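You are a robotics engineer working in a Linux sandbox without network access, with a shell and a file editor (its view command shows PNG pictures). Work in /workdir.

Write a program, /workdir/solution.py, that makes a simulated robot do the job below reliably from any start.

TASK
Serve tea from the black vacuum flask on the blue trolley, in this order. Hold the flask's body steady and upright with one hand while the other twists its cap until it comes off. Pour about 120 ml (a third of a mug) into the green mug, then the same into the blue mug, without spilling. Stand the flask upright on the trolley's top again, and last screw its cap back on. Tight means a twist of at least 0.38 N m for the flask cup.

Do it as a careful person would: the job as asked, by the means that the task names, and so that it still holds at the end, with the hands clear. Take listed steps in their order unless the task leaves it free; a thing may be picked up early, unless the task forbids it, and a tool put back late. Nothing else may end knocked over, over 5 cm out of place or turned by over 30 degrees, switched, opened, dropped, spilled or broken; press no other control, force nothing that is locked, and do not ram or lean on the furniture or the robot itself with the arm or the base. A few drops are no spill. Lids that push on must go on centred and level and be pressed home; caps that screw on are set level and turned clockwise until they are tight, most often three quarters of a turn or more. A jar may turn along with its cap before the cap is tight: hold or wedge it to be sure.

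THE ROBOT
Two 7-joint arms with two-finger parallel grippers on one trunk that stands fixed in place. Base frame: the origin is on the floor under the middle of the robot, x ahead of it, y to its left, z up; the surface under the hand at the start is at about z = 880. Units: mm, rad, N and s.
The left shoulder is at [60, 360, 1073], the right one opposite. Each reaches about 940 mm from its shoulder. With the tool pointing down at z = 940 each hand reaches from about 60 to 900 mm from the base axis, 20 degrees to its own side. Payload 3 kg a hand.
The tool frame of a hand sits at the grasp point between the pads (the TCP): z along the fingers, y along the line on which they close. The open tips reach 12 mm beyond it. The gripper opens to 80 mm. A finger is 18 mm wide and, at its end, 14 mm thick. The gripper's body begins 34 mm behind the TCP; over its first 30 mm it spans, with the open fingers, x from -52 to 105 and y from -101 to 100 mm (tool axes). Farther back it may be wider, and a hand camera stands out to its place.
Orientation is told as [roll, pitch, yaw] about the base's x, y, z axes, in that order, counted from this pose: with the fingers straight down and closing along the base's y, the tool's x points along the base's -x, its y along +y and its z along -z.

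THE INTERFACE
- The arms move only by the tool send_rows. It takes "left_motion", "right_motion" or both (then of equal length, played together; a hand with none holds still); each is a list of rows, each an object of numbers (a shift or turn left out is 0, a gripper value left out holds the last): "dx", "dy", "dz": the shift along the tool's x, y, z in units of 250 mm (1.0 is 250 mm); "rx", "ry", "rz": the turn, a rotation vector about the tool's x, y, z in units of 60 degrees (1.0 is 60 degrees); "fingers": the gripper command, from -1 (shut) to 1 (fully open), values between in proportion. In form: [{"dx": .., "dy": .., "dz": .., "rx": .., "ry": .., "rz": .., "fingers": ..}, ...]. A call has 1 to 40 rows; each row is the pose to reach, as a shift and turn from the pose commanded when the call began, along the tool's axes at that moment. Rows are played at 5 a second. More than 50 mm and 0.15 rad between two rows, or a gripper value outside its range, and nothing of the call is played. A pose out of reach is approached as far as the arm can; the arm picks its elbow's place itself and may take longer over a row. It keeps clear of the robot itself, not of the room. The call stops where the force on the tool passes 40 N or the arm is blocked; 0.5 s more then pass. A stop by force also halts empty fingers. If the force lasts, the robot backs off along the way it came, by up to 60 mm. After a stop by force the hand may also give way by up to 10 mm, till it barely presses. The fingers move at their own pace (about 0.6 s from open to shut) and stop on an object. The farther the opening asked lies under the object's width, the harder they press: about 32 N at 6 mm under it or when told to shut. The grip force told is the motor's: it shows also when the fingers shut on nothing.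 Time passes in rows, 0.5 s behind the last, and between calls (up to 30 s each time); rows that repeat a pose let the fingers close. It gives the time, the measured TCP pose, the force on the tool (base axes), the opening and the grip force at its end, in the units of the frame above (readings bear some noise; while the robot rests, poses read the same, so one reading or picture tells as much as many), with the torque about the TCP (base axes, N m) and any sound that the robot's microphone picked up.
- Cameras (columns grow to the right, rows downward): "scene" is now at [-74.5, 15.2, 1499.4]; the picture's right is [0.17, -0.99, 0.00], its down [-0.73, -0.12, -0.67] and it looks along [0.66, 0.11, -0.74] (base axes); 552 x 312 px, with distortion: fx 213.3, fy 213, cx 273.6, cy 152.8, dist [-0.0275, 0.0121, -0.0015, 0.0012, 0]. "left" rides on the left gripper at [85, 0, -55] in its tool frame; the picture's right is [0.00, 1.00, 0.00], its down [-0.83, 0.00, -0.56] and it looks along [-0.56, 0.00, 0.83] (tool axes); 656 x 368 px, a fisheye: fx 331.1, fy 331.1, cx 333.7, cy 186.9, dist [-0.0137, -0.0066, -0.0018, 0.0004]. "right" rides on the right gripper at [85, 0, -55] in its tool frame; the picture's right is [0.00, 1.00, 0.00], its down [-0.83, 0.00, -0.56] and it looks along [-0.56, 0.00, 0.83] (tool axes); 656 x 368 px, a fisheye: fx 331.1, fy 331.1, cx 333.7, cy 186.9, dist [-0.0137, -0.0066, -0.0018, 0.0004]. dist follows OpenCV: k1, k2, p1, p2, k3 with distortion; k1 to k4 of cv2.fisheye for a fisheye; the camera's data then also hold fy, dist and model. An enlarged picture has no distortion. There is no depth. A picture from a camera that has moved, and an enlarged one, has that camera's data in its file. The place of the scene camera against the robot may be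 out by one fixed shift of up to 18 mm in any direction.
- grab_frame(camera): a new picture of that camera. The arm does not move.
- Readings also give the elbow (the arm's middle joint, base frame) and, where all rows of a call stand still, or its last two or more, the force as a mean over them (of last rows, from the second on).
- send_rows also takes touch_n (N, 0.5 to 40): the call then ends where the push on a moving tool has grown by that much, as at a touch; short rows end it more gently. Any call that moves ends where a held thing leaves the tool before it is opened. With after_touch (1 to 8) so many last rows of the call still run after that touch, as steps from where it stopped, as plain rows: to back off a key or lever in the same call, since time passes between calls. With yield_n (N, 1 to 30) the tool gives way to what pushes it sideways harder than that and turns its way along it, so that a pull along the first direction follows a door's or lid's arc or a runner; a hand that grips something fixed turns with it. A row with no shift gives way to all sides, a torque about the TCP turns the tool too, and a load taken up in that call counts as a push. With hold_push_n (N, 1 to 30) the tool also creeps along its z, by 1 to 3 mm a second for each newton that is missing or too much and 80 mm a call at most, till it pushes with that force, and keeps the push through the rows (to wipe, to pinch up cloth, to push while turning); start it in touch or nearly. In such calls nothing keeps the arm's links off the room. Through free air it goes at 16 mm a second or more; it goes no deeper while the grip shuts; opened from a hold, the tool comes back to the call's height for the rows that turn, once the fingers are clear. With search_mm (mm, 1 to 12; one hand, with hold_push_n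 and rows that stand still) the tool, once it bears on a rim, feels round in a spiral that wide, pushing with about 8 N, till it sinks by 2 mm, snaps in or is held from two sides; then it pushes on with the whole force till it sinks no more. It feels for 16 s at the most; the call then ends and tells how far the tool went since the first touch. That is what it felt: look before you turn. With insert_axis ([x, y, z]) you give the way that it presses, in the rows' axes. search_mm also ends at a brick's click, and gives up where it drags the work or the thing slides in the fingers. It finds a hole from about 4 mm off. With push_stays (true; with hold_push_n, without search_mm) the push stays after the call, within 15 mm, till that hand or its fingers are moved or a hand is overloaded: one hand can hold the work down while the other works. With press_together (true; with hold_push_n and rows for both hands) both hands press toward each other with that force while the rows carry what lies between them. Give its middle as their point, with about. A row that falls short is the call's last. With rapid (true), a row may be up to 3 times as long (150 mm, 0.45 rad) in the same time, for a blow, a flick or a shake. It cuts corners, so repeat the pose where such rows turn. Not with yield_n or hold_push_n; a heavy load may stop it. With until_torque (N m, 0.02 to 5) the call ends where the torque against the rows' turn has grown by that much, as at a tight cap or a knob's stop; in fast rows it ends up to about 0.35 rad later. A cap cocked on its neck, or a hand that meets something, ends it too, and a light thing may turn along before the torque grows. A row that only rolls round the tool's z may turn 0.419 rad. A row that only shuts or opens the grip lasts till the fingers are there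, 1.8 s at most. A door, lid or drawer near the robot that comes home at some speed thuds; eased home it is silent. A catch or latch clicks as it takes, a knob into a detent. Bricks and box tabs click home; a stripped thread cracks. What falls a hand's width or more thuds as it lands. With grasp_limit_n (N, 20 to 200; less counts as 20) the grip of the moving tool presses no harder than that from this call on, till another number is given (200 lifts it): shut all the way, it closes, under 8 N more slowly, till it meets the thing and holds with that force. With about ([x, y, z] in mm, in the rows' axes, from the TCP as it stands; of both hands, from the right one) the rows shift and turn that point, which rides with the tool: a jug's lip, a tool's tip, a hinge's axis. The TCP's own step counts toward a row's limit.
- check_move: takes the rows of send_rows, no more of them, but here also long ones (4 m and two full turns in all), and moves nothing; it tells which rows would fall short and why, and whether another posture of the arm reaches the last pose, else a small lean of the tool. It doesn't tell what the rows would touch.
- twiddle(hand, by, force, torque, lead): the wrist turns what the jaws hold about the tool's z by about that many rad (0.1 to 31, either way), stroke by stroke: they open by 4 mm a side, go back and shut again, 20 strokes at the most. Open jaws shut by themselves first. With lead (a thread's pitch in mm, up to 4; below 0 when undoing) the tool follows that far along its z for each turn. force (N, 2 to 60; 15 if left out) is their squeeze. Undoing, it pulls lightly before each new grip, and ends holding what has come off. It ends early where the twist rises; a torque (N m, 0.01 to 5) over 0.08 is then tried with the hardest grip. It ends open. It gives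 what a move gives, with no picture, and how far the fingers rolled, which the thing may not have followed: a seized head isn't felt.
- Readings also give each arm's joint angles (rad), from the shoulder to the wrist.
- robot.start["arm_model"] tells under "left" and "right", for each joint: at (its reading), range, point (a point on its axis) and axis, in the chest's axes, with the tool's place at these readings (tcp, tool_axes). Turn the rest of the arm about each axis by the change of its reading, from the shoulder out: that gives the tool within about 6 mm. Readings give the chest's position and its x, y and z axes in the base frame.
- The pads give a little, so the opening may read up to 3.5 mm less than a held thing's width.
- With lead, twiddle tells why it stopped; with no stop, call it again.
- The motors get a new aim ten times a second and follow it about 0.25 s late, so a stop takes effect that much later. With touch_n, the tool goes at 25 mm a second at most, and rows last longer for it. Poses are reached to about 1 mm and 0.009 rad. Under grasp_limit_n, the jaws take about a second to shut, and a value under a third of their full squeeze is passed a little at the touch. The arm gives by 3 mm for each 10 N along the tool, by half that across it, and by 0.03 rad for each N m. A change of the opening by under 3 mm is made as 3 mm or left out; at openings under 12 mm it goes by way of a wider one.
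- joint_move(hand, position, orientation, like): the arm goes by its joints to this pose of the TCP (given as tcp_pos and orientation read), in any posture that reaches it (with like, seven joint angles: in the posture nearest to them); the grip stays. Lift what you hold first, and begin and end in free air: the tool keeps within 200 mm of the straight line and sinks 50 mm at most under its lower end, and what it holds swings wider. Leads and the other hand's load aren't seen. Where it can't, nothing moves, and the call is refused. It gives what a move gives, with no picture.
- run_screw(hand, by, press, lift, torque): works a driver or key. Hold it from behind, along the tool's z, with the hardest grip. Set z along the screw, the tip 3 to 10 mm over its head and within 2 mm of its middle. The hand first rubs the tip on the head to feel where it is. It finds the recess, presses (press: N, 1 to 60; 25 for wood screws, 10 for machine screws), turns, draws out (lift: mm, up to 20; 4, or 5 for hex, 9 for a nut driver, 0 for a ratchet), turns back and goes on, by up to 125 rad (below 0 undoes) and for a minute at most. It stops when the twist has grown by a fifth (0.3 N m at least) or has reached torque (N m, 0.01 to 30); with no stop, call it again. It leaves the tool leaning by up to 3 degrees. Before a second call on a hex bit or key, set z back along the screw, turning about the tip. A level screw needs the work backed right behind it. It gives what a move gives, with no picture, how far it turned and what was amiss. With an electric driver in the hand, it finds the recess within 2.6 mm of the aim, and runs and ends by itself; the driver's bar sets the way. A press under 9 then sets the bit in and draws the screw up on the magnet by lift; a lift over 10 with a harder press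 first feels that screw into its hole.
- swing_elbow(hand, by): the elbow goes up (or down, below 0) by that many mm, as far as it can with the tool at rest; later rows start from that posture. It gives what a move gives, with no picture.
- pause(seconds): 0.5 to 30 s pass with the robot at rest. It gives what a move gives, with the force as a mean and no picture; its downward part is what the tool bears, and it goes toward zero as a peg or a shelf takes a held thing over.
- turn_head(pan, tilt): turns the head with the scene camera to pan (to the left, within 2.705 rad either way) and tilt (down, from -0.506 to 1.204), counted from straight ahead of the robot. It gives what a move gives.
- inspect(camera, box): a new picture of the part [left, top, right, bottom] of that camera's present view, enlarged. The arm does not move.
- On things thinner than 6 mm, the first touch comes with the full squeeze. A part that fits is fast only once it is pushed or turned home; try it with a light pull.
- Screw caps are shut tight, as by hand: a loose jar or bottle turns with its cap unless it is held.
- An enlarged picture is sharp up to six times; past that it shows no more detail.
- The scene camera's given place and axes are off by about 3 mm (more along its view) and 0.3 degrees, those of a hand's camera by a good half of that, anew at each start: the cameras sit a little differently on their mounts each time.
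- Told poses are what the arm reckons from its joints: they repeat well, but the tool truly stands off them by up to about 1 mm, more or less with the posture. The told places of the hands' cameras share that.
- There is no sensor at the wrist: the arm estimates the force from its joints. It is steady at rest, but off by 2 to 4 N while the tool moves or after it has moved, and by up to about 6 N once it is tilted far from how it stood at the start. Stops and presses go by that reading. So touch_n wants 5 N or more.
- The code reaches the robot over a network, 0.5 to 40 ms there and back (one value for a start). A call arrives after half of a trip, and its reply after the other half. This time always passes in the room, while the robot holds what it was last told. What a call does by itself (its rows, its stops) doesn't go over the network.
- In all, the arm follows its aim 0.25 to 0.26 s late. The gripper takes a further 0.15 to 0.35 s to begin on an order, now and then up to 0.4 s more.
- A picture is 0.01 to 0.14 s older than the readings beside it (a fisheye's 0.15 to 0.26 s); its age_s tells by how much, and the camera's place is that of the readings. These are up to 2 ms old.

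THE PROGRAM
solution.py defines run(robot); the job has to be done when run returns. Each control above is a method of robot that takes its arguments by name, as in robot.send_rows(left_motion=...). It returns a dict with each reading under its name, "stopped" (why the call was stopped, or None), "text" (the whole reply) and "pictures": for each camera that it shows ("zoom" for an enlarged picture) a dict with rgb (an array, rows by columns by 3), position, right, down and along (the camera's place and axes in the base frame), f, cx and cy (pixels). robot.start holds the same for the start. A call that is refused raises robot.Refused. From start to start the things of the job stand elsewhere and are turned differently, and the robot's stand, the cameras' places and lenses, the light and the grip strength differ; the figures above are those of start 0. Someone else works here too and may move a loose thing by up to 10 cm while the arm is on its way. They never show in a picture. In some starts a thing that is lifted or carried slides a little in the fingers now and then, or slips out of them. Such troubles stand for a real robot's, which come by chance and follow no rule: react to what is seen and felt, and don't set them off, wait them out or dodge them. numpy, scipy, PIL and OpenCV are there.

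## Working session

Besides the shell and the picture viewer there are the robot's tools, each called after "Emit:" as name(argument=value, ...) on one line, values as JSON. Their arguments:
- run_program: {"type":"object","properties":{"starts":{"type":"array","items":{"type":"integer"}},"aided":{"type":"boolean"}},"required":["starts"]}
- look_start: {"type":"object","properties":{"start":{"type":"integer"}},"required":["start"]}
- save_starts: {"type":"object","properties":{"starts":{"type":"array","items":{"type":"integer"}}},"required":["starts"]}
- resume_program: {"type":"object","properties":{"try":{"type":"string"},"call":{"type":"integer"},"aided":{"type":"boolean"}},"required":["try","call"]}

Start 0 reads:
t: 0.0
left_tcp_pos: [552.9, 276.2, 1322.7]
left_orientation: [0.0, 0.0, 0.0]
left_wrist_force: [0.0, 0.0, 0.0]
left_wrist_torque: [0.0, 0.0, 0.0]
left_opening: 80.1
left_gripper_force: 0.0
left_joint angles: [0.08, -0.124, 0.079, 1.56, 0.01, 1.705, 0.161]
left_elbow: [101.9, 349.9, 1397.0]
right_tcp_pos: [565.7, -248.7, 1282.0]
right_orientation: [-0.002, 0.0, 0.0]
right_wrist_force: [0.0, 0.0, 0.0]
right_wrist_torque: [0.0, 0.0, 0.0]
right_opening: 80.1
right_gripper_force: 0.1
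right_joint angles: [0.113, -0.106, 0.096, 1.649, 0.009, 1.599, 0.209]
right_elbow: [107.0, -347.1, 1395.9]
chest position: [-0.0, -0.1, 1073.0]
chest axes: [[1.0, 0.0, 0.0], [0.0, 1.0, 0.0], [0.0, 0.0, 1.0]]
head pan, tilt: [0.168, 0.838]
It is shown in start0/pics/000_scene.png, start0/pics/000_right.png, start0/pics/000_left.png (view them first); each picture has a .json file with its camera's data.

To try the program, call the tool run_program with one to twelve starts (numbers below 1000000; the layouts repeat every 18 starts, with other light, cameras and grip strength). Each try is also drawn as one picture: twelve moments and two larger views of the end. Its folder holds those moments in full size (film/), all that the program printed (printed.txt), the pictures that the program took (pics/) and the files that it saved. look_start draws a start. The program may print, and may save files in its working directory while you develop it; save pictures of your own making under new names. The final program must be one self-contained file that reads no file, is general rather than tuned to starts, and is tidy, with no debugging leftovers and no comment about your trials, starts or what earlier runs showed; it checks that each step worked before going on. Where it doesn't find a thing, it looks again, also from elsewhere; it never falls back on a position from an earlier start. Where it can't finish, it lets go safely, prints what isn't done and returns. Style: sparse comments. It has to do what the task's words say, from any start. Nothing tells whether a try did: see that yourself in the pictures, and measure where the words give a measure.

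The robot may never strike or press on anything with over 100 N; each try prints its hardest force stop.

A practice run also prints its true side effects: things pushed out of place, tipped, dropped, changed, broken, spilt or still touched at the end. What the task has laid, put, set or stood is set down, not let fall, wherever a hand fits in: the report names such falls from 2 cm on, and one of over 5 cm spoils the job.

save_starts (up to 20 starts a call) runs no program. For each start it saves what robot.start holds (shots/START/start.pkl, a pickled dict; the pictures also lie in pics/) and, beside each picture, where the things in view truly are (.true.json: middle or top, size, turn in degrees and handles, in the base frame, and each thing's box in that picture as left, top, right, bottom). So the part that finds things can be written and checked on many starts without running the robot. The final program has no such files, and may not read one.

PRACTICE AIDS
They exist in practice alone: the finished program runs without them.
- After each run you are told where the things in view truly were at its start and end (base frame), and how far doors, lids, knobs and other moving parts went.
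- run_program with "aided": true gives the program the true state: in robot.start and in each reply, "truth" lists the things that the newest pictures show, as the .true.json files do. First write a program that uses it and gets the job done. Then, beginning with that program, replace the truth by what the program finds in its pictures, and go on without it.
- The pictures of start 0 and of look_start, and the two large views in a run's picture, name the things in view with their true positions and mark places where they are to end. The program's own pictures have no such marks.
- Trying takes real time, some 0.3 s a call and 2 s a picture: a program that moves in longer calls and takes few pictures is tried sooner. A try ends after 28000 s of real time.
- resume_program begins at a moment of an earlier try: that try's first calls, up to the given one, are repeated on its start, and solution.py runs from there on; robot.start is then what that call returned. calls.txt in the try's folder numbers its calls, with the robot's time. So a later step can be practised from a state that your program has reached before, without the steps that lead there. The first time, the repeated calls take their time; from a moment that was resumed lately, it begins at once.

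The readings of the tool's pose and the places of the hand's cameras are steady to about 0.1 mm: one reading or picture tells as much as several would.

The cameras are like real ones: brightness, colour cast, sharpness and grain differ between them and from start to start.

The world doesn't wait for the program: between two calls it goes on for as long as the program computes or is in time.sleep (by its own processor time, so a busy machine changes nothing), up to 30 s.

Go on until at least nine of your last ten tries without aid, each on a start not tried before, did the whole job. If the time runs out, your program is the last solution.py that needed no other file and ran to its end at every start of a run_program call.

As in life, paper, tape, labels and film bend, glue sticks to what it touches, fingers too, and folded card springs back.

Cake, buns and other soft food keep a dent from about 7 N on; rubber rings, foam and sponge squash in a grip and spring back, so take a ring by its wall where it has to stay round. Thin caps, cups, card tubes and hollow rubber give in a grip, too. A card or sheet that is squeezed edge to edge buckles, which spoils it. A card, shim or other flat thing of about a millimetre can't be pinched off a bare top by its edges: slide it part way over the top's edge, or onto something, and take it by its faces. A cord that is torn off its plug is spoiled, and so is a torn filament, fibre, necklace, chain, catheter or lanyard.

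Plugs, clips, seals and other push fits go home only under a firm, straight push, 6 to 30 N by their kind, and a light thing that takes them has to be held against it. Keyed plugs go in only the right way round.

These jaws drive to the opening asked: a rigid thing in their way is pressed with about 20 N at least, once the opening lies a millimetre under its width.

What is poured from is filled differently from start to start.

```bash
cd /workdir; ls -laR . | head -50; cat start0/pics/*.json; nproc; free -g; python3 -c "import sys, numpy, scipy, cv2; print(sys.version, numpy.__version__, scipy.__version__, cv2.__version__)"
```

```text
.:
total 16
drwxr-xr-x  4 agent agent 4096 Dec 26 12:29 .
drwxr-xr-x 22 root  root  4096 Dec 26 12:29 ..
drwxr-xr-x  2 agent agent 4096 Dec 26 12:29 pics
drwxr-xr-x  3 agent agent 4096 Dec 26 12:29 start0

./pics:
total 8
drwxr-xr-x 2 agent agent 4096 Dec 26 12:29 .
drwxr-xr-x 4 agent agent 4096 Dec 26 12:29 ..

./start0:
total 12
drwxr-xr-x 3 agent agent 4096 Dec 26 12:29 .
drwxr-xr-x 4 agent agent 4096 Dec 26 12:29 ..
drwxr-xr-x 2 agent agent 4096 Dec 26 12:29 pics

./start0/pics:
total 920
drwxr-xr-x 2 agent agent   4096 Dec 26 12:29 .
drwxr-xr-x 3 agent agent   4096 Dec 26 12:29 ..
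-rw-r--r-- 1 agent agent    272 Jan  1  1970 000_left.json
-rw-r--r-- 1 agent agent 333969 Jan  1  1970 000_left.png
-rw-r--r-- 1 agent agent    273 Jan  1  1970 000_right.json
-rw-r--r-- 1 agent agent 298889 Jan  1  1970 000_right.png
-rw-r--r-- 1 agent agent    273 Jan  1  1970 000_scene.json
-rw-r--r-- 1 agent agent 283343 Jan  1  1970 000_scene.png
{"position": [467.6, 276.8, 1376.6], "right": [0.0001, 1.0, -0.0008], "down": [0.8275, 0.0004, 0.5615], "along": [0.5615, -0.0007, -0.8275], "f": 331.1, "cx": 333.7, "cy": 186.9, "fy": 331.1, "dist": [-0.0137, -0.0066, -0.0018, 0.0004], "model": "fisheye", "age_s": 0.201}{"position": [480.9, -248.5, 1336.5], "right": [0.0001, 1.0, -0.0022], "down": [0.8275, 0.0011, 0.5615], "along": [0.5615, -0.0019, -0.8275], "f": 331.1, "cx": 333.7, "cy": 186.9, "fy": 331.1, "dist": [-0.0137, -0.0066, -0.0018, 0.0004], "model": "fisheye", "age_s": 0.223}{"position": [-74.5, 15.2, 1499.4], "right": [0.1672, -0.9859, 0.0], "down": [-0.7328, -0.1243, -0.669], "along": [0.6596, 0.1119, -0.7433], "f": 213.3, "cx": 273.6, "cy": 152.8, "fy": 213.0, "dist": [-0.0275, 0.0121, -0.0015, 0.0012, 0], "model": "radial", "age_s": 0.036}2
               total        used        free      shared  buff/cache   available
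Mem:               3           0           3           0           0           3
Swap:              0           0           0
3.13.15 (main, Aug  5 2026, 12:25:43) [GCC 15.3.0] 2.3.5 1.16.1 4.12.0
```

View /workdir/start0/pics/000_scene.png

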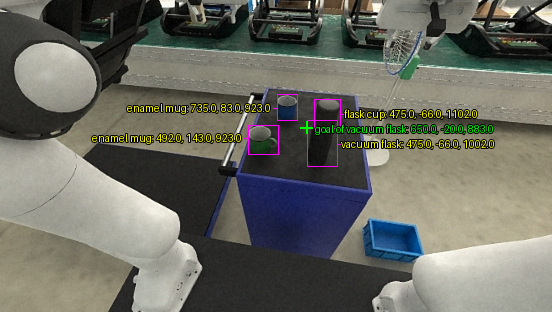

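View /workdir/start0/pics/000_right.png

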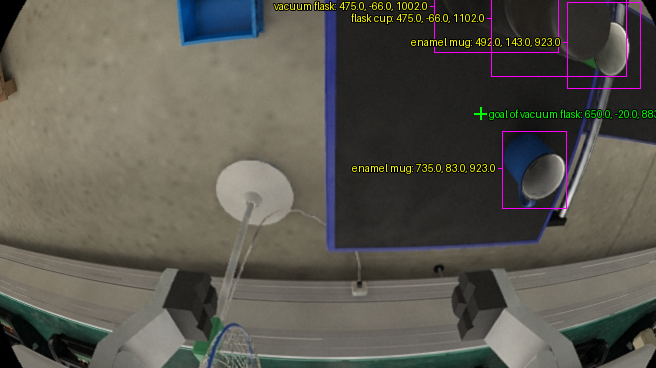

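View /workdir/start0/pics/000_left.png

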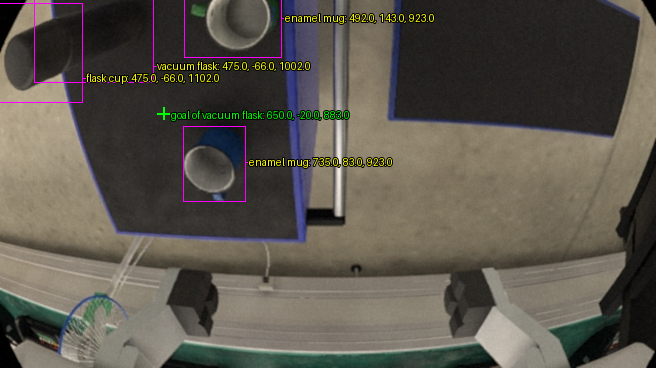

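Emit:
save_starts(starts=[0,1,2,3,4,5,6,7,8,9,10,11,12,13,14,15,16,17])

```text
shots/0: start.pkl, pics/000_scene.true.json, pics/000_right.true.json, pics/000_left.true.json
shots/1: start.pkl, pics/000_scene.true.json, pics/000_right.true.json, pics/000_left.true.json
shots/2: start.pkl, pics/000_scene.true.json, pics/000_right.true.json, pics/000_left.true.json
shots/3: start.pkl, pics/000_scene.true.json, pics/000_right.true.json, pics/000_left.true.json
shots/4: start.pkl, pics/000_scene.true.json, pics/000_right.true.json, pics/000_left.true.json
shots/5: start.pkl, pics/000_scene.true.json, pics/000_right.true.json, pics/000_left.true.json
shots/6: start.pkl, pics/000_scene.true.json, pics/000_right.true.json, pics/000_left.true.json
shots/7: start.pkl, pics/000_scene.true.json, pics/000_right.true.json, pics/000_left.true.json
shots/8: start.pkl, pics/000_scene.true.json, pics/000_right.true.json, pics/000_left.true.json
shots/9: start.pkl, pics/000_scene.true.json, pics/000_right.true.json, pics/000_left.true.json
shots/10: start.pkl, pics/000_scene.true.json, pics/000_right.true.json, pics/000_left.true.json
shots/11: start.pkl, pics/000_scene.true.json, pics/000_right.true.json, pics/000_left.true.json
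shots/12: start.pkl, pics/000_scene.true.json, pics/000_right.true.json, pics/000_left.true.json
shots/13: start.pkl, pics/000_scene.true.json, pics/000_right.true.json, pics/000_left.true.json
shots/14: start.pkl, pics/000_scene.true.json, pics/000_right.true.json, pics/000_left.true.json
shots/15: start.pkl, pics/000_scene.true.json, pics/000_right.true.json, pics/000_left.true.json
shots/16: start.pkl, pics/000_scene.true.json, pics/000_right.true.json, pics/000_left.true.json
shots/17: start.pkl, pics/000_scene.true.json, pics/000_right.true.json, pics/000_left.true.json
```

```bash
cd /workdir; ls -R shots/0; cat shots/0/pics/000_scene.true.json; echo; python3 -c "
import pickle,numpy as np
s=pickle.load(open('shots/0/start.pkl','rb'))
for k,v in s.items():
    if k=='pictures':
        for c,p in v.items(): print(c,{a:(b.shape if a=='rgb' else b) for a,b in p.items()})
    else: print(k,':',v)
"
```

```text
shots/0:
pics
start.pkl

shots/0/pics:
000_left.json
000_left.png
000_left.true.json
000_right.json
000_right.png
000_right.true.json
000_scene.json
000_scene.png
000_scene.true.json
{"time_s": 0.0, "things": [{"name": "vacuum flask", "centre": [475.0, -66.0, 1002.0], "size": [75.0, 75.0, 238.0], "yaw": -3.0, "tilt": 0, "foot_top_z": [883.0, 1121.0], "box": [307, 120, 337, 166]}, {"name": "enamel mug", "centre": [492.0, 143.0, 923.0], "size": [118.0, 86.0, 80.0], "yaw": -106.0, "tilt": 0, "foot_top_z": [883.0, 963.0], "handles": [[476.0, 88.0, 934.0]], "box": [248, 125, 278, 154]}, {"name": "enamel mug", "centre": [735.0, 83.0, 923.0], "size": [118.0, 86.0, 80.0], "yaw": 1.0, "tilt": 0, "foot_top_z": [883.0, 963.0], "handles": [[792.0, 84.0, 934.0]], "box": [277, 94, 297, 120]}, {"name": "hoist trolley top", "top": [650.0, -20.0, 883.0], "size": [420.0, 540.0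], "yaw": 90.0}, {"name": "flask cup", "centre": [475.0, -66.0, 1102.0], "size": [73.0, 71.0, 63.0], "yaw": -3.0, "tilt": 0, "foot_top_z": [1070.0, 1133.0], "box": [314, 99, 340, 128]}]}
stopped : None
text : t: 0.0
left_tcp_pos: [552.9, 276.2, 1322.7]
left_orientation: [0.0, 0.0, 0.0]
left_wrist_force: [0.0, 0.0, 0.0]
left_wrist_torque: [0.0, 0.0, 0.0]
left_opening: 80.1
left_gripper_force: 0.0
left_joint angles: [0.08, -0.124, 0.079, 1.56, 0.01, 1.705, 0.161]
left_elbow: [101.9, 349.9, 1397.0]
right_tcp_pos: [565.7, -248.7, 1282.0]
right_orientation: [-0.002, 0.0, 0.0]
right_wrist_force: [0.0, 0.0, 0.0]
right_wrist_torque: [0.0, 0.0, 0.0]
right_opening: 80.1
right_gripper_force: 0.1
right_joint angles: [0.113, -0.106, 0.096, 1.649, 0.009, 1.599, 0.209]
right_elbow: [107.0, -347.1, 1395.9]
chest position: [-0.0, -0.1, 1073.0]
chest axes: [[1.0, 0.0, 0.0], [0.0, 1.0, 0.0], [0.0, 0.0, 1.0]]
head pan, tilt: [0.168, 0.838]
t : 0.0
left_tcp_pos : [552.9, 276.2, 1322.7]
left_orientation : [0.0, 0.0, 0.0]
left_wrist_force : [0.0, 0.0, 0.0]
left_wrist_torque : [0.0, 0.0, 0.0]
left_opening : 80.1
left_gripper_force : 0.0
left_joint angles : [0.08, -0.124, 0.079, 1.56, 0.01, 1.705, 0.161]
left_elbow : [101.9, 349.9, 1397.0]
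right_tcp_pos : [565.7, -248.7, 1282.0]
right_orientation : [-0.002, 0.0, 0.0]
right_wrist_force : [0.0, 0.0, 0.0]
right_wrist_torque : [0.0, 0.0, 0.0]
right_opening : 80.1
right_gripper_force : 0.1
right_joint angles : [0.113, -0.106, 0.096, 1.649, 0.009, 1.599, 0.209]
right_elbow : [107.0, -347.1, 1395.9]
chest position : [-0.0, -0.1, 1073.0]
chest axes : [[1.0, 0.0, 0.0], [0.0, 1.0, 0.0], [0.0, 0.0, 1.0]]
head pan, tilt : [0.168, 0.838]
scene {'position': array([ -74.5,   15.2, 1499.4]), 'right': array([ 0.1672, -0.9859,  0.    ]), 'down': array([-0.7328, -0.1243, -0.669 ]), 'along': array([ 0.6596,  0.1119, -0.7433]), 'f': 213.3, 'cx': 273.6, 'cy': 152.8, 'fy': 213.0, 'dist': array([-0.0275,  0.0121, -0.0015,  0.0012,  0.    ]), 'model': 'radial', 'age_s': 0.036, 'rgb': (312, 552, 3)}
right {'position': array([ 480.9, -248.5, 1336.5]), 'right': array([ 1.0e-04,  1.0e+00, -2.2e-03]), 'down': array([0.8275, 0.0011, 0.5615]), 'along': array([ 0.5615, -0.0019, -0.8275]), 'f': 331.1, 'cx': 333.7, 'cy': 186.9, 'fy': 331.1, 'dist': array([-0.0137, -0.0066, -0.0018,  0.0004]), 'model': 'fisheye', 'age_s': 0.223, 'rgb': (368, 656, 3)}
left {'position': array([ 467.6,  276.8, 1376.6]), 'right': array([ 1.e-04,  1.e+00, -8.e-04]), 'down': array([8.275e-01, 4.000e-04, 5.615e-01]), 'along': array([ 5.615e-01, -7.000e-04, -8.275e-01]), 'f': 331.1, 'cx': 333.7, 'cy': 186.9, 'fy': 331.1, 'dist': array([-0.0137, -0.0066, -0.0018,  0.0004]), 'model': 'fisheye', 'age_s': 0.201, 'rgb': (368, 656, 3)}
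arm_model : {'left': {'at': [0.08063, -0.12427, 0.07906, 1.56102, 0.00977, 1.70501, 0.16057], 'range': [[-2.86234, 2.86234], [-1.72788, 1.72788], [-2.86234, 2.86234], [0.10472, 3.03687], [-2.86234, 2.86234], [-0.57596, 3.12414], [-3.64774, 2.07694]], 'point': [[60.0, 360.0, 0.0], [60.0, 360.0, 0.0], [20.9, 363.2, 313.6], [101.8, 350.1, 323.8], [466.4, 290.2, 456.7], [466.4, 290.2, 456.7], [553.3, 276.2, 349.7]], 'axis': [[0.0, 0.0, -1.0], [0.0805, 0.9968, 0.0], [0.1236, -0.01, -0.9923], [0.1584, 0.9873, 0.0098], [-0.9783, 0.1583, -0.1334], [0.1597, 0.9872, 0.0001], [0.0005, -0.0002, 1.0]], 'slides': [False, False, False, False, False, False, False], 'tcp': [553.2, 276.2, 249.7], 'tool_axes': [[-1.0, -0.0001, 0.0005], [-0.0001, 1.0, 0.0002], [-0.0005, 0.0002, -1.0]]}, 'right': {'at': [0.11397, -0.10664, 0.09547, 1.64951, 0.00908, 1.59925, 0.20909], 'range': [[-2.86234, 2.86234], [-1.72788, 1.72788], [-2.86234, 2.86234], [0.10472, 3.03687], [-2.86234, 2.86234], [-0.57596, 3.12414], [-3.64774, 2.07694]], 'point': [[60.0, -360.0, 0.0], [60.0, -360.0, 0.0], [26.6, -363.8, 314.2], [106.8, -346.7, 322.9], [479.9, -266.7, 416.0], [479.9, -266.7, 416.0], [565.9, -248.5, 308.9]], 'axis': [[0.0, 0.0, 1.0], [-0.1137, 0.9935, 0.0], [-0.1058, -0.0121, 0.9943], [-0.2074, 0.9782, -0.0102], [0.9778, 0.2076, 0.0275], [-0.2076, 0.9782, -0.0011], [-0.0006, -0.0012, -1.0]], 'slides': [False, False, False, False, False, False, False], 'tcp': [565.8, -248.6, 208.9], 'tool_axes': [[-1.0, -0.0001, 0.0006], [-0.0001, 1.0, -0.0012], [-0.0006, -0.0012, -1.0]]}}
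```

```bash
cd /workdir; python3 -c "
import pickle,json,numpy as np
for i in range(18):
    s=pickle.load(open(f'shots/{i}/start.pkl','rb'))
    t=json.load(open(f'shots/{i}/pics/000_scene.true.json'))
    print('---',i,s['left_tcp_pos'],s['right_tcp_pos'],s['left_orientation'],s['head pan, tilt'],s['pictures']['scene']['position'],s['pictures']['scene']['rgb'].shape,s['pictures']['scene']['f'],s['pictures']['left']['rgb'].shape,s['pictures']['left']['f'], s['chest position'])
    for th in t['things']:
        print('   ',{k:v for k,v in th.items() if k not in('box','tilt')})
"
python3 -c "
from PIL import Image
W=Image.new('RGB',(552*3,312*3))
for k in range(2):
  for i in range(9):
    im=Image.open(f'/workdir/shots/{i+9*k}/pics/000_scene.png').convert('RGB'); W.paste(im,((i%3)*552,(i//3)*312))
  W.save(f'/workdir/pics/sheet{k}.png')
"
```

```text
--- 0 [552.9, 276.2, 1322.7] [565.7, -248.7, 1282.0] [0.0, 0.0, 0.0] [0.168, 0.838] [ -74.5   15.2 1499.4] (312, 552, 3) 213.3 (368, 656, 3) 331.1 [-0.0, -0.1, 1073.0]
    {'name': 'vacuum flask', 'centre': [475.0, -66.0, 1002.0], 'size': [75.0, 75.0, 238.0], 'yaw': -3.0, 'foot_top_z': [883.0, 1121.0]}
    {'name': 'enamel mug', 'centre': [492.0, 143.0, 923.0], 'size': [118.0, 86.0, 80.0], 'yaw': -106.0, 'foot_top_z': [883.0, 963.0], 'handles': [[476.0, 88.0, 934.0]]}
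    {'name': 'enamel mug', 'centre': [735.0, 83.0, 923.0], 'size': [118.0, 86.0, 80.0], 'yaw': 1.0, 'foot_top_z': [883.0, 963.0], 'handles': [[792.0, 84.0, 934.0]]}
    {'name': 'hoist trolley top', 'top': [650.0, -20.0, 883.0], 'size': [420.0, 540.0], 'yaw': 90.0}
    {'name': 'flask cup', 'centre': [475.0, -66.0, 1102.0], 'size': [73.0, 71.0, 63.0], 'yaw': -3.0, 'foot_top_z': [1070.0, 1133.0]}
--- 1 [529.5, 215.7, 1331.7] [576.7, -263.4, 1319.1] [0.0, 0.0, 0.001] [-0.257, 0.787] [ -73.1  -23.8 1504.1] (312, 552, 3) 212.9 (368, 656, 3) 331.1 [-0.1, 0.1, 1073.1]
    {'name': 'vacuum flask', 'centre': [463.0, -77.0, 1002.0], 'size': [75.0, 75.0, 238.0], 'yaw': 34.0, 'foot_top_z': [883.0, 1121.0]}
    {'name': 'enamel mug', 'centre': [386.0, 125.0, 923.0], 'size': [118.0, 86.0, 80.0], 'yaw': -122.0, 'foot_top_z': [883.0, 963.0], 'handles': [[356.0, 77.0, 934.0]]}
    {'name': 'enamel mug', 'centre': [610.0, 123.0, 923.0], 'size': [118.0, 86.0, 80.0], 'yaw': -64.0, 'foot_top_z': [883.0, 963.0], 'handles': [[635.0, 72.0, 934.0]]}
    {'name': 'hoist trolley top', 'top': [600.0, -20.0, 883.0], 'size': [420.0, 540.0], 'yaw': 90.0}
    {'name': 'flask cup', 'centre': [463.0, -77.0, 1102.0], 'size': [73.0, 71.0, 63.0], 'yaw': 34.0, 'foot_top_z': [1070.0, 1133.0]}
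--- 2 [504.0, 134.3, 1300.6] [530.8, -335.7, 1312.9] [0.0, 0.0, 0.0] [0.187, 0.927] [ -80.6   15.8 1491.7] (312, 552, 3) 232.5 (368, 656, 3) 331.1 [-0.0, 0.0, 1073.0]
    {'name': 'vacuum flask', 'centre': [377.0, -89.0, 1002.0], 'size': [75.0, 75.0, 238.0], 'yaw': -31.0, 'foot_top_z': [883.0, 1121.0]}
    {'name': 'enamel mug', 'centre': [547.0, 7.0, 923.0], 'size': [118.0, 86.0, 80.0], 'yaw': 28.0, 'foot_top_z': [883.0, 963.0], 'handles': [[597.0, 34.0, 934.0]]}
    {'name': 'enamel mug', 'centre': [512.0, -194.0, 923.0], 'size': [118.0, 86.0, 80.0], 'yaw': -78.0, 'foot_top_z': [883.0, 963.0], 'handles': [[524.0, -250.0, 934.0]]}
    {'name': 'hoist trolley top', 'top': [550.0, -70.0, 883.0], 'size': [420.0, 540.0], 'yaw': 90.0}
    {'name': 'flask cup', 'centre': [377.0, -89.0, 1102.0], 'size': [73.0, 71.0, 63.0], 'yaw': -31.0, 'foot_top_z': [1070.0, 1133.0]}
--- 3 [470.0, 120.0, 1311.8] [495.5, -246.9, 1299.2] [0.0, 0.0, 0.0] [0.115, 0.78] [ -70.3   10.9 1504.8] (312, 552, 3) 259.1 (368, 656, 3) 331.1 [-0.3, -0.1, 1073.1]
    {'name': 'vacuum flask', 'centre': [480.0, -142.0, 1002.0], 'size': [75.0, 75.0, 238.0], 'yaw': -141.0, 'foot_top_z': [883.0, 1121.0]}
    {'name': 'enamel mug', 'centre': [394.0, 139.0, 923.0], 'size': [118.0, 86.0, 80.0], 'yaw': -175.0, 'foot_top_z': [883.0, 963.0], 'handles': [[337.0, 134.0, 934.0]]}
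    {'name': 'enamel mug', 'centre': [773.0, 71.0, 923.0], 'size': [118.0, 86.0, 80.0], 'yaw': -28.0, 'foot_top_z': [883.0, 963.0], 'handles': [[823.0, 45.0, 934.0]]}
    {'name': 'hoist trolley top', 'top': [650.0, 30.0, 883.0], 'size': [420.0, 540.0], 'yaw': 90.0}
    {'name': 'flask cup', 'centre': [480.0, -142.0, 1102.0], 'size': [73.0, 71.0, 63.0], 'yaw': -141.0, 'foot_top_z': [1070.0, 1133.0]}
--- 4 [407.0, 52.2, 1353.2] [554.4, -405.5, 1294.1] [0.0, 0.0, 0.001] [-0.18, 0.951] [ -82.3  -14.9 1489.6] (312, 552, 3) 205.6 (368, 656, 3) 331.1 [0.0, -0.0, 1073.0]
    {'name': 'vacuum flask', 'centre': [350.0, -212.0, 1002.0], 'size': [75.0, 75.0, 238.0], 'yaw': 28.0, 'foot_top_z': [883.0, 1121.0]}
    {'name': 'enamel mug', 'centre': [371.0, 120.0, 923.0], 'size': [118.0, 86.0, 80.0], 'yaw': 85.0, 'foot_top_z': [883.0, 963.0], 'handles': [[376.0, 177.0, 934.0]]}
    {'name': 'enamel mug', 'centre': [679.0, -34.0, 923.0], 'size': [118.0, 86.0, 80.0], 'yaw': 152.0, 'foot_top_z': [883.0, 963.0], 'handles': [[629.0, -7.0, 934.0]]}
    {'name': 'hoist trolley top', 'top': [550.0, -20.0, 883.0], 'size': [420.0, 540.0], 'yaw': 90.0}
    {'name': 'flask cup', 'centre': [350.0, -212.0, 1102.0], 'size': [73.0, 71.0, 63.0], 'yaw': 28.0, 'foot_top_z': [1070.0, 1133.0]}
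--- 5 [537.9, 93.8, 1254.5] [481.3, -240.9, 1320.1] [0.0, 0.0, 0.001] [-0.288, 0.819] [ -75.7  -26.1 1501.3] (312, 552, 3) 196.2 (368, 656, 3) 331.1 [-0.0, 0.2, 1073.0]
    {'name': 'vacuum flask', 'centre': [396.0, -183.0, 1002.0], 'size': [75.0, 75.0, 238.0], 'yaw': 63.0, 'foot_top_z': [883.0, 1121.0]}
    {'name': 'enamel mug', 'centre': [510.0, 123.0, 923.0], 'size': [118.0, 86.0, 80.0], 'yaw': 42.0, 'foot_top_z': [883.0, 963.0], 'handles': [[552.0, 162.0, 934.0]]}
    {'name': 'enamel mug', 'centre': [746.0, -16.0, 923.0], 'size': [118.0, 86.0, 80.0], 'yaw': 139.0, 'foot_top_z': [883.0, 963.0], 'handles': [[703.0, 22.0, 934.0]]}
    {'name': 'hoist trolley top', 'top': [650.0, -20.0, 883.0], 'size': [420.0, 540.0], 'yaw': 90.0}
    {'name': 'flask cup', 'centre': [396.0, -183.0, 1102.0], 'size': [73.0, 71.0, 63.0], 'yaw': 63.0, 'foot_top_z': [1070.0, 1133.0]}
--- 6 [483.1, 46.7, 1273.9] [475.7, -380.3, 1283.7] [0.0, 0.0, 0.002] [0.099, 0.789] [ -70.6    9.3 1504. ] (312, 552, 3) 239.1 (368, 656, 3) 331.1 [0.1, 0.1, 1073.1]
    {'name': 'vacuum flask', 'centre': [451.0, -213.0, 1002.0], 'size': [75.0, 75.0, 238.0], 'yaw': -78.0, 'foot_top_z': [883.0, 1121.0]}
    {'name': 'enamel mug', 'centre': [503.0, -80.0, 923.0], 'size': [118.0, 86.0, 80.0], 'yaw': -81.0, 'foot_top_z': [883.0, 963.0], 'handles': [[512.0, -136.0, 934.0]]}
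    {'name': 'enamel mug', 'centre': [655.0, -189.0, 923.0], 'size': [118.0, 86.0, 80.0], 'yaw': -123.0, 'foot_top_z': [883.0, 963.0], 'handles': [[624.0, -237.0, 934.0]]}
    {'name': 'hoist trolley top', 'top': [600.0, -20.0, 883.0], 'size': [420.0, 540.0], 'yaw': 90.0}
    {'name': 'flask cup', 'centre': [451.0, -213.0, 1102.0], 'size': [73.0, 71.0, 63.0], 'yaw': -78.0, 'foot_top_z': [1070.0, 1133.0]}
--- 7 [553.0, 222.1, 1286.3] [599.8, -185.6, 1252.6] [0.0, 0.0, 0.0] [0.003, 0.637] [-6.2300e+01  4.0000e-01  1.5189e+03] (312, 552, 3) 256.5 (368, 656, 3) 331.1 [0.1, -0.0, 1073.0]
    {'name': 'vacuum flask', 'centre': [623.0, -39.0, 1002.0], 'size': [75.0, 75.0, 238.0], 'yaw': -144.0, 'foot_top_z': [883.0, 1121.0]}
    {'name': 'enamel mug', 'centre': [476.0, 17.0, 923.0], 'size': [118.0, 86.0, 80.0], 'yaw': -94.0, 'foot_top_z': [883.0, 963.0], 'handles': [[472.0, -40.0, 934.0]]}
    {'name': 'enamel mug', 'centre': [723.0, 133.0, 923.0], 'size': [118.0, 86.0, 80.0], 'yaw': -40.0, 'foot_top_z': [883.0, 963.0], 'handles': [[767.0, 96.0, 934.0]]}
    {'name': 'hoist trolley top', 'top': [600.0, -20.0, 883.0], 'size': [420.0, 540.0], 'yaw': 90.0}
    {'name': 'flask cup', 'centre': [623.0, -39.0, 1102.0], 'size': [73.0, 71.0, 63.0], 'yaw': -144.0, 'foot_top_z': [1070.0, 1133.0]}
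--- 8 [468.2, 125.6, 1356.6] [567.7, -356.5, 1267.9] [0.0, 0.0, 0.0] [-0.197, 0.93] [ -81.1  -16.5 1491.3] (312, 552, 3) 247.8 (368, 656, 3) 331.1 [-0.2, 0.2, 1072.9]
    {'name': 'vacuum flask', 'centre': [435.0, -159.0, 1002.0], 'size': [75.0, 75.0, 238.0], 'yaw': 123.0, 'foot_top_z': [883.0, 1121.0]}
    {'name': 'enamel mug', 'centre': [520.0, -25.0, 923.0], 'size': [118.0, 86.0, 80.0], 'yaw': -91.0, 'foot_top_z': [883.0, 963.0], 'handles': [[518.0, -82.0, 934.0]]}
    {'name': 'enamel mug', 'centre': [411.0, 124.0, 923.0], 'size': [118.0, 86.0, 80.0], 'yaw': -94.0, 'foot_top_z': [883.0, 963.0], 'handles': [[407.0, 67.0, 934.0]]}
    {'name': 'hoist trolley top', 'top': [600.0, -20.0, 883.0], 'size': [420.0, 540.0], 'yaw': 90.0}
    {'name': 'flask cup', 'centre': [435.0, -159.0, 1102.0], 'size': [73.0, 71.0, 63.0], 'yaw': 123.0, 'foot_top_z': [1070.0, 1133.0]}
--- 9 [575.5, 265.7, 1255.6] [533.1, -299.1, 1274.6] [0.0, 0.0, 0.0] [0.115, 0.796] [ -71.2   10.7 1503.3] (312, 552, 3) 221.2 (368, 656, 3) 331.1 [0.0, -0.3, 1072.9]
    {'name': 'vacuum flask', 'centre': [432.0, -56.0, 1002.0], 'size': [75.0, 75.0, 238.0], 'yaw': 25.0, 'foot_top_z': [883.0, 1121.0]}
    {'name': 'enamel mug', 'centre': [687.0, 109.0, 923.0], 'size': [118.0, 86.0, 80.0], 'yaw': -39.0, 'foot_top_z': [883.0, 963.0], 'handles': [[731.0, 73.0, 934.0]]}
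    {'name': 'enamel mug', 'centre': [722.0, -116.0, 923.0], 'size': [118.0, 86.0, 80.0], 'yaw': -139.0, 'foot_top_z': [883.0, 963.0], 'handles': [[679.0, -153.0, 934.0]]}
    {'name': 'hoist trolley top', 'top': [650.0, -20.0, 883.0], 'size': [420.0, 540.0], 'yaw': 90.0}
    {'name': 'flask cup', 'centre': [432.0, -56.0, 1102.0], 'size': [73.0, 71.0, 63.0], 'yaw': 25.0, 'foot_top_z': [1070.0, 1133.0]}
--- 10 [578.4, 174.8, 1305.1] [516.5, -388.5, 1347.5] [0.0, 0.0, 0.0] [-0.41, 0.702] [ -73.5  -39.3 1512.4] (312, 552, 3) 209.9 (368, 656, 3) 331.1 [-0.1, -0.2, 1073.0]
    {'name': 'vacuum flask', 'centre': [538.0, -221.0, 1002.0], 'size': [75.0, 75.0, 238.0], 'yaw': 152.0, 'foot_top_z': [883.0, 1121.0]}
    {'name': 'enamel mug', 'centre': [555.0, 77.0, 923.0], 'size': [118.0, 86.0, 80.0], 'yaw': 3.0, 'foot_top_z': [883.0, 963.0], 'handles': [[612.0, 80.0, 934.0]]}
    {'name': 'enamel mug', 'centre': [699.0, -56.0, 923.0], 'size': [118.0, 86.0, 80.0], 'yaw': -10.0, 'foot_top_z': [883.0, 963.0], 'handles': [[755.0, -66.0, 934.0]]}
    {'name': 'hoist trolley top', 'top': [600.0, -70.0, 883.0], 'size': [420.0, 540.0], 'yaw': 90.0}
    {'name': 'flask cup', 'centre': [538.0, -221.0, 1102.0], 'size': [73.0, 71.0, 63.0], 'yaw': 152.0, 'foot_top_z': [1070.0, 1133.0]}
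--- 11 [586.8, 210.8, 1252.3] [581.9, -282.3, 1287.1] [0.0, 0.0, 0.002] [-0.354, 0.922] [ -84.   -29.6 1492.2] (312, 552, 3) 215.2 (368, 656, 3) 331.1 [0.0, 0.2, 1072.9]
    {'name': 'vacuum flask', 'centre': [337.0, -176.0, 1002.0], 'size': [75.0, 75.0, 238.0], 'yaw': -72.0, 'foot_top_z': [883.0, 1121.0]}
    {'name': 'enamel mug', 'centre': [425.0, 61.0, 923.0], 'size': [118.0, 86.0, 80.0], 'yaw': 167.0, 'foot_top_z': [883.0, 963.0], 'handles': [[370.0, 74.0, 934.0]]}
    {'name': 'enamel mug', 'centre': [582.0, 163.0, 923.0], 'size': [118.0, 86.0, 80.0], 'yaw': 11.0, 'foot_top_z': [883.0, 963.0], 'handles': [[637.0, 174.0, 934.0]]}
    {'name': 'hoist trolley top', 'top': [600.0, 30.0, 883.0], 'size': [420.0, 540.0], 'yaw': 90.0}
    {'name': 'flask cup', 'centre': [337.0, -176.0, 1102.0], 'size': [73.0, 71.0, 63.0], 'yaw': -72.0, 'foot_top_z': [1070.0, 1133.0]}
--- 12 [475.1, 98.2, 1358.7] [585.2, -364.2, 1254.5] [0.0, 0.0, 0.0] [-0.372, 0.826] [ -78.6  -33.3 1500.6] (312, 552, 3) 254.2 (368, 656, 3) 331.1 [-0.2, -0.1, 1073.2]
    {'name': 'vacuum flask', 'centre': [501.0, -172.0, 1002.0], 'size': [75.0, 75.0, 238.0], 'yaw': -107.0, 'foot_top_z': [883.0, 1121.0]}
    {'name': 'enamel mug', 'centre': [552.0, 89.0, 923.0], 'size': [118.0, 86.0, 80.0], 'yaw': 79.0, 'foot_top_z': [883.0, 963.0], 'handles': [[563.0, 144.0, 934.0]]}
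    {'name': 'enamel mug', 'centre': [876.0, 93.0, 923.0], 'size': [118.0, 86.0, 80.0], 'yaw': -148.0, 'foot_top_z': [883.0, 963.0], 'handles': [[828.0, 63.0, 934.0]]}
    {'name': 'hoist trolley top', 'top': [650.0, -20.0, 883.0], 'size': [420.0, 540.0], 'yaw': 90.0}
    {'name': 'flask cup', 'centre': [501.0, -172.0, 1102.0], 'size': [73.0, 71.0, 63.0], 'yaw': -107.0, 'foot_top_z': [1070.0, 1133.0]}
--- 13 [556.5, 245.5, 1322.0] [454.2, -246.9, 1263.0] [0.0, 0.0, 0.0] [0.141, 0.654] [ -64.    14.1 1517.1] (312, 552, 3) 238.3 (368, 656, 3) 331.1 [0.1, 0.1, 1073.1]
    {'name': 'vacuum flask', 'centre': [556.0, -123.0, 1002.0], 'size': [75.0, 75.0, 238.0], 'yaw': 86.0, 'foot_top_z': [883.0, 1121.0]}
    {'name': 'enamel mug', 'centre': [379.0, 114.0, 923.0], 'size': [118.0, 86.0, 80.0], 'yaw': -44.0, 'foot_top_z': [883.0, 963.0], 'handles': [[419.0, 74.0, 934.0]]}
    {'name': 'enamel mug', 'centre': [719.0, 205.0, 923.0], 'size': [118.0, 86.0, 80.0], 'yaw': -169.0, 'foot_top_z': [883.0, 963.0], 'handles': [[663.0, 195.0, 934.0]]}
    {'name': 'hoist trolley top', 'top': [600.0, 30.0, 883.0], 'size': [420.0, 540.0], 'yaw': 90.0}
    {'name': 'flask cup', 'centre': [556.0, -123.0, 1102.0], 'size': [73.0, 71.0, 63.0], 'yaw': 86.0, 'foot_top_z': [1070.0, 1133.0]}
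--- 14 [503.5, 102.4, 1286.1] [486.3, -281.2, 1310.3] [0.0, 0.0, 0.0] [-0.346, 0.878] [ -81.   -29.9 1495.9] (312, 552, 3) 220.3 (368, 656, 3) 331.1 [-0.2, -0.1, 1072.9]
    {'name': 'vacuum flask', 'centre': [504.0, -115.0, 1002.0], 'size': [75.0, 75.0, 238.0], 'yaw': 167.0, 'foot_top_z': [883.0, 1121.0]}
    {'name': 'enamel mug', 'centre': [492.0, 97.0, 923.0], 'size': [118.0, 86.0, 80.0], 'yaw': 152.0, 'foot_top_z': [883.0, 963.0], 'handles': [[442.0, 124.0, 934.0]]}
    {'name': 'enamel mug', 'centre': [706.0, -55.0, 923.0], 'size': [118.0, 86.0, 80.0], 'yaw': -4.0, 'foot_top_z': [883.0, 963.0], 'handles': [[763.0, -59.0, 934.0]]}
    {'name': 'hoist trolley top', 'top': [600.0, -70.0, 883.0], 'size': [420.0, 540.0], 'yaw': 90.0}
    {'name': 'flask cup', 'centre': [504.0, -115.0, 1102.0], 'size': [73.0, 71.0, 63.0], 'yaw': 167.0, 'foot_top_z': [1070.0, 1133.0]}
--- 15 [503.4, 103.0, 1347.3] [483.5, -312.2, 1308.3] [0.0, 0.0, 0.002] [-0.271, 0.874] [ -78.7  -23.7 1496.2] (312, 552, 3) 198.7 (368, 656, 3) 331.1 [0.1, -0.0, 1073.2]
    {'name': 'vacuum flask', 'centre': [467.0, -102.0, 1002.0], 'size': [75.0, 75.0, 238.0], 'yaw': -168.0, 'foot_top_z': [883.0, 1121.0]}
    {'name': 'enamel mug', 'centre': [509.0, 17.0, 923.0], 'size': [118.0, 86.0, 80.0], 'yaw': -171.0, 'foot_top_z': [883.0, 963.0], 'handles': [[453.0, 8.0, 934.0]]}
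    {'name': 'enamel mug', 'centre': [668.0, -48.0, 923.0], 'size': [118.0, 86.0, 80.0], 'yaw': -179.0, 'foot_top_z': [883.0, 963.0], 'handles': [[611.0, -49.0, 934.0]]}
    {'name': 'hoist trolley top', 'top': [650.0, -20.0, 883.0], 'size': [420.0, 540.0], 'yaw': 90.0}
    {'name': 'flask cup', 'centre': [467.0, -102.0, 1102.0], 'size': [73.0, 71.0, 63.0], 'yaw': -168.0, 'foot_top_z': [1070.0, 1133.0]}
--- 16 [474.3, 102.1, 1318.7] [521.6, -326.2, 1290.5] [0.0, 0.0, 0.0] [0.033, 0.923] [ -79.     2.8 1492. ] (312, 552, 3) 196.0 (368, 656, 3) 331.1 [-0.1, -0.1, 1073.1]
    {'name': 'vacuum flask', 'centre': [538.0, -232.0, 1002.0], 'size': [75.0, 75.0, 238.0], 'yaw': 10.0, 'foot_top_z': [883.0, 1121.0]}
    {'name': 'enamel mug', 'centre': [333.0, -23.0, 923.0], 'size': [118.0, 86.0, 80.0], 'yaw': 4.0, 'foot_top_z': [883.0, 963.0], 'handles': [[390.0, -19.0, 934.0]]}
    {'name': 'enamel mug', 'centre': [720.0, 97.0, 923.0], 'size': [118.0, 86.0, 80.0], 'yaw': 5.0, 'foot_top_z': [883.0, 963.0], 'handles': [[777.0, 102.0, 934.0]]}
    {'name': 'hoist trolley top', 'top': [550.0, -70.0, 883.0], 'size': [420.0, 540.0], 'yaw': 90.0}
    {'name': 'flask cup', 'centre': [538.0, -232.0, 1102.0], 'size': [73.0, 71.0, 63.0], 'yaw': 10.0, 'foot_top_z': [1070.0, 1133.0]}
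--- 17 [506.5, 271.4, 1334.7] [634.8, -212.3, 1258.9] [0.0, 0.0, 0.0] [-0.216, 0.82] [ -74.1  -19.7 1501.2] (312, 552, 3) 268.0 (368, 656, 3) 331.1 [-0.1, -0.0, 1072.9]
    {'name': 'vacuum flask', 'centre': [481.0, -98.0, 1002.0], 'size': [75.0, 75.0, 238.0], 'yaw': 144.0, 'foot_top_z': [883.0, 1121.0]}
    {'name': 'enamel mug', 'centre': [481.0, 76.0, 923.0], 'size': [118.0, 86.0, 80.0], 'yaw': 57.0, 'foot_top_z': [883.0, 963.0], 'handles': [[512.0, 123.0, 934.0]]}
    {'name': 'enamel mug', 'centre': [799.0, 168.0, 923.0], 'size': [118.0, 86.0, 80.0], 'yaw': -82.0, 'foot_top_z': [883.0, 963.0], 'handles': [[807.0, 112.0, 934.0]]}
    {'name': 'hoist trolley top', 'top': [600.0, 30.0, 883.0], 'size': [420.0, 540.0], 'yaw': 90.0}
    {'name': 'flask cup', 'centre': [481.0, -98.0, 1102.0], 'size': [73.0, 71.0, 63.0], 'yaw': 144.0, 'foot_top_z': [1070.0, 1133.0]}
```

View /workdir/pics/sheet0.png

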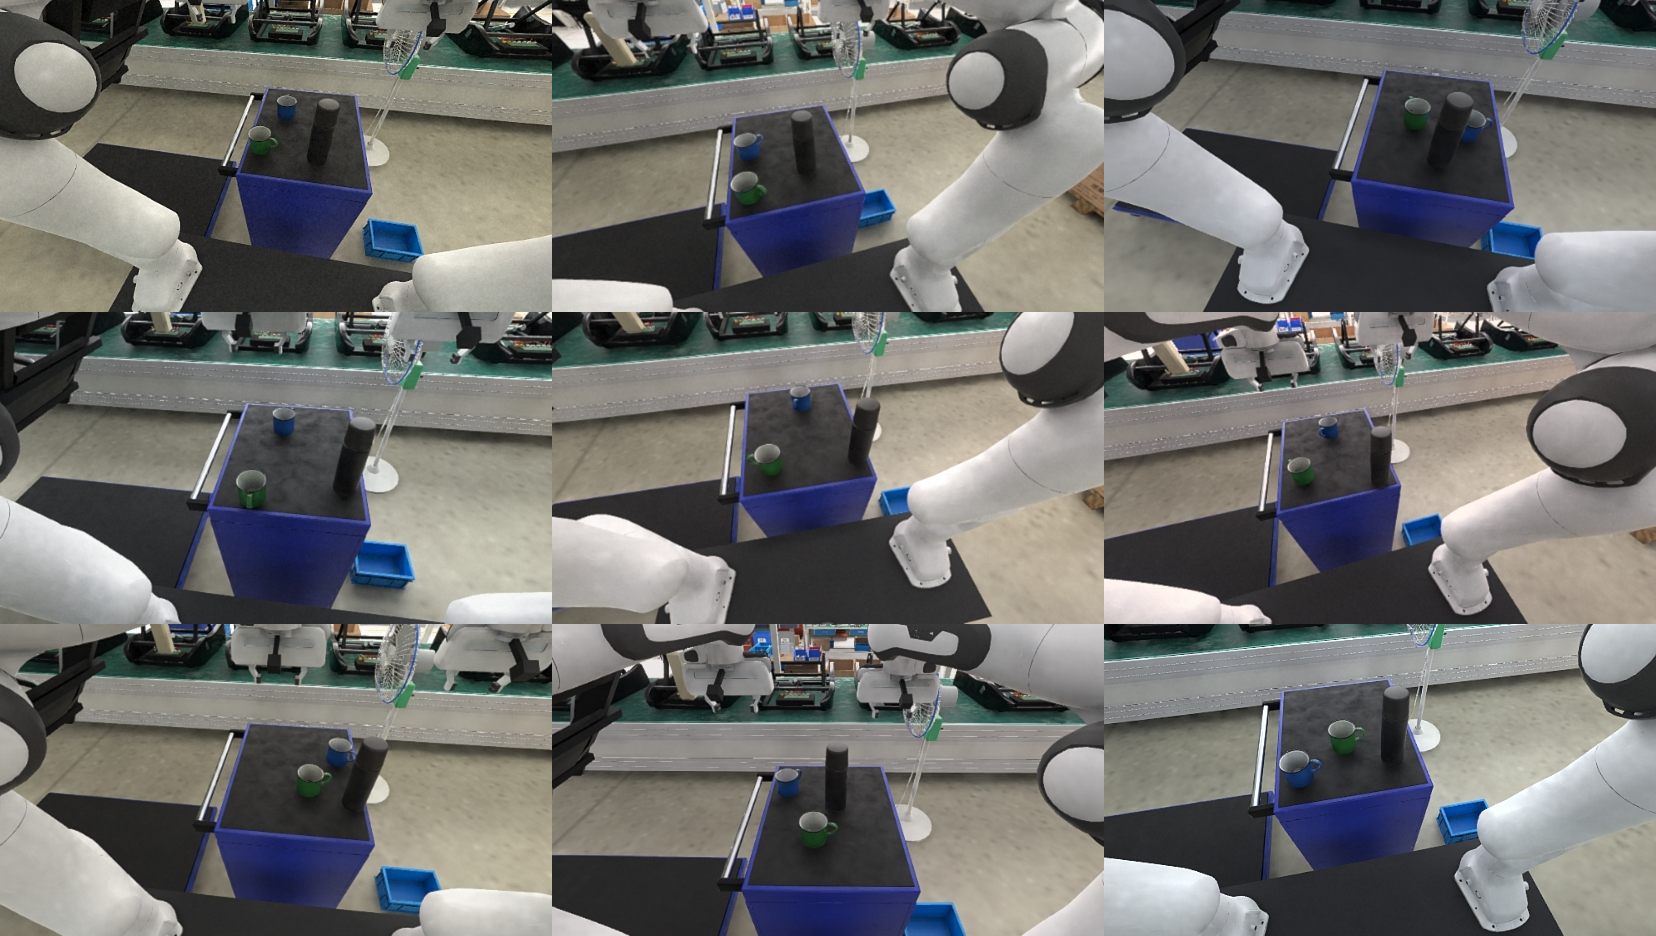

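View /workdir/pics/sheet1.png

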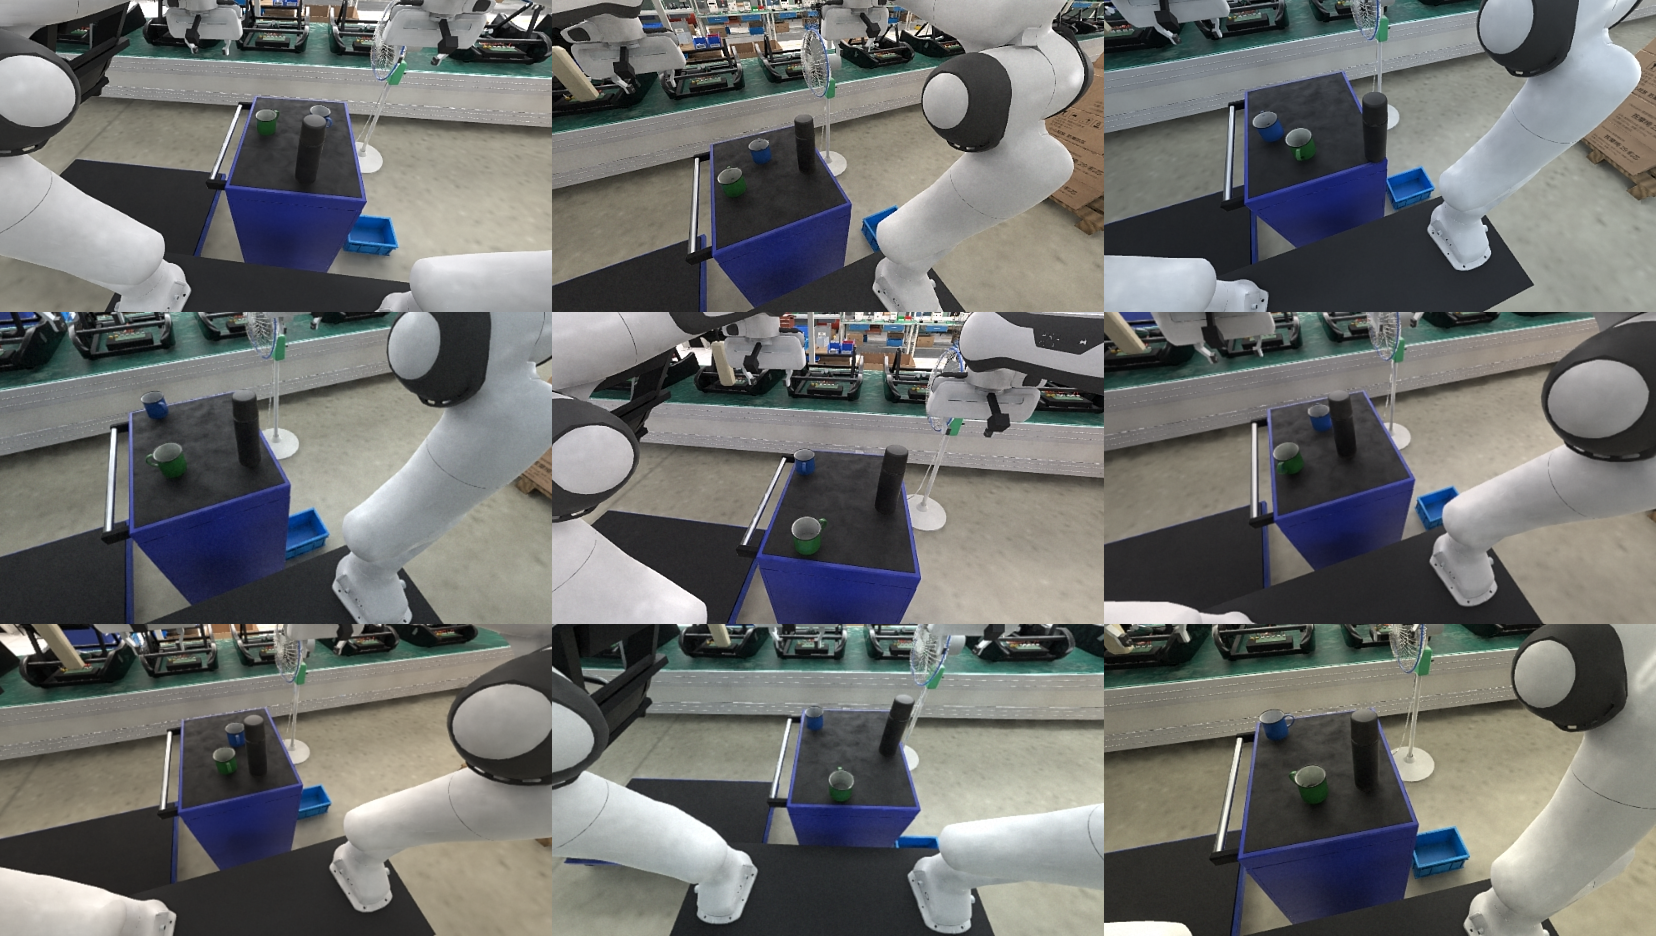

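```bash
cd /workdir; cat > solution.py <<'EOF'
import numpy as np, time
def run(robot):
    s = robot.start
    print(s.keys())
    print(s.get('truth'))
    print([m for m in dir(robot) if not m.startswith('_')])
    r = robot.inspect(camera='scene', box=[280, 90, 372, 175])
    print(r['text']); print({k:(v if k!='rgb' else v.shape) for k,v in r['pictures']['zoom'].items()})
    r = robot.inspect(camera='scene', box=[220, 80, 400, 200])
    print(r['text']); print({k:(v if k!='rgb' else v.shape) for k,v in r['pictures']['zoom'].items()})
    r = robot.grab_frame(camera='left')
    print(r['text'])
    r = robot.inspect(camera='left', box=[160, 110, 270, 220])
    print(r['text']); print({k:(v if k!='rgb' else v.shape) for k,v in r['pictures']['zoom'].items()})
    r = robot.send_rows(left_motion=[{'dx':0.1*i/2, 'dy':-0.15*i} for i in range(1,6)])
    print(r['text'], r['pictures'].keys())
    r = robot.pause(seconds=1)
    print(r['text'], r.keys())
    r = robot.check_move(right_motion=[{'ry':-1.5,'dz':0.5}])
    print(r)
    r = robot.turn_head(pan=0, tilt=0.7)
    print(r['text'], r['pictures'].keys())
EOF
```

```text
(no output)
```

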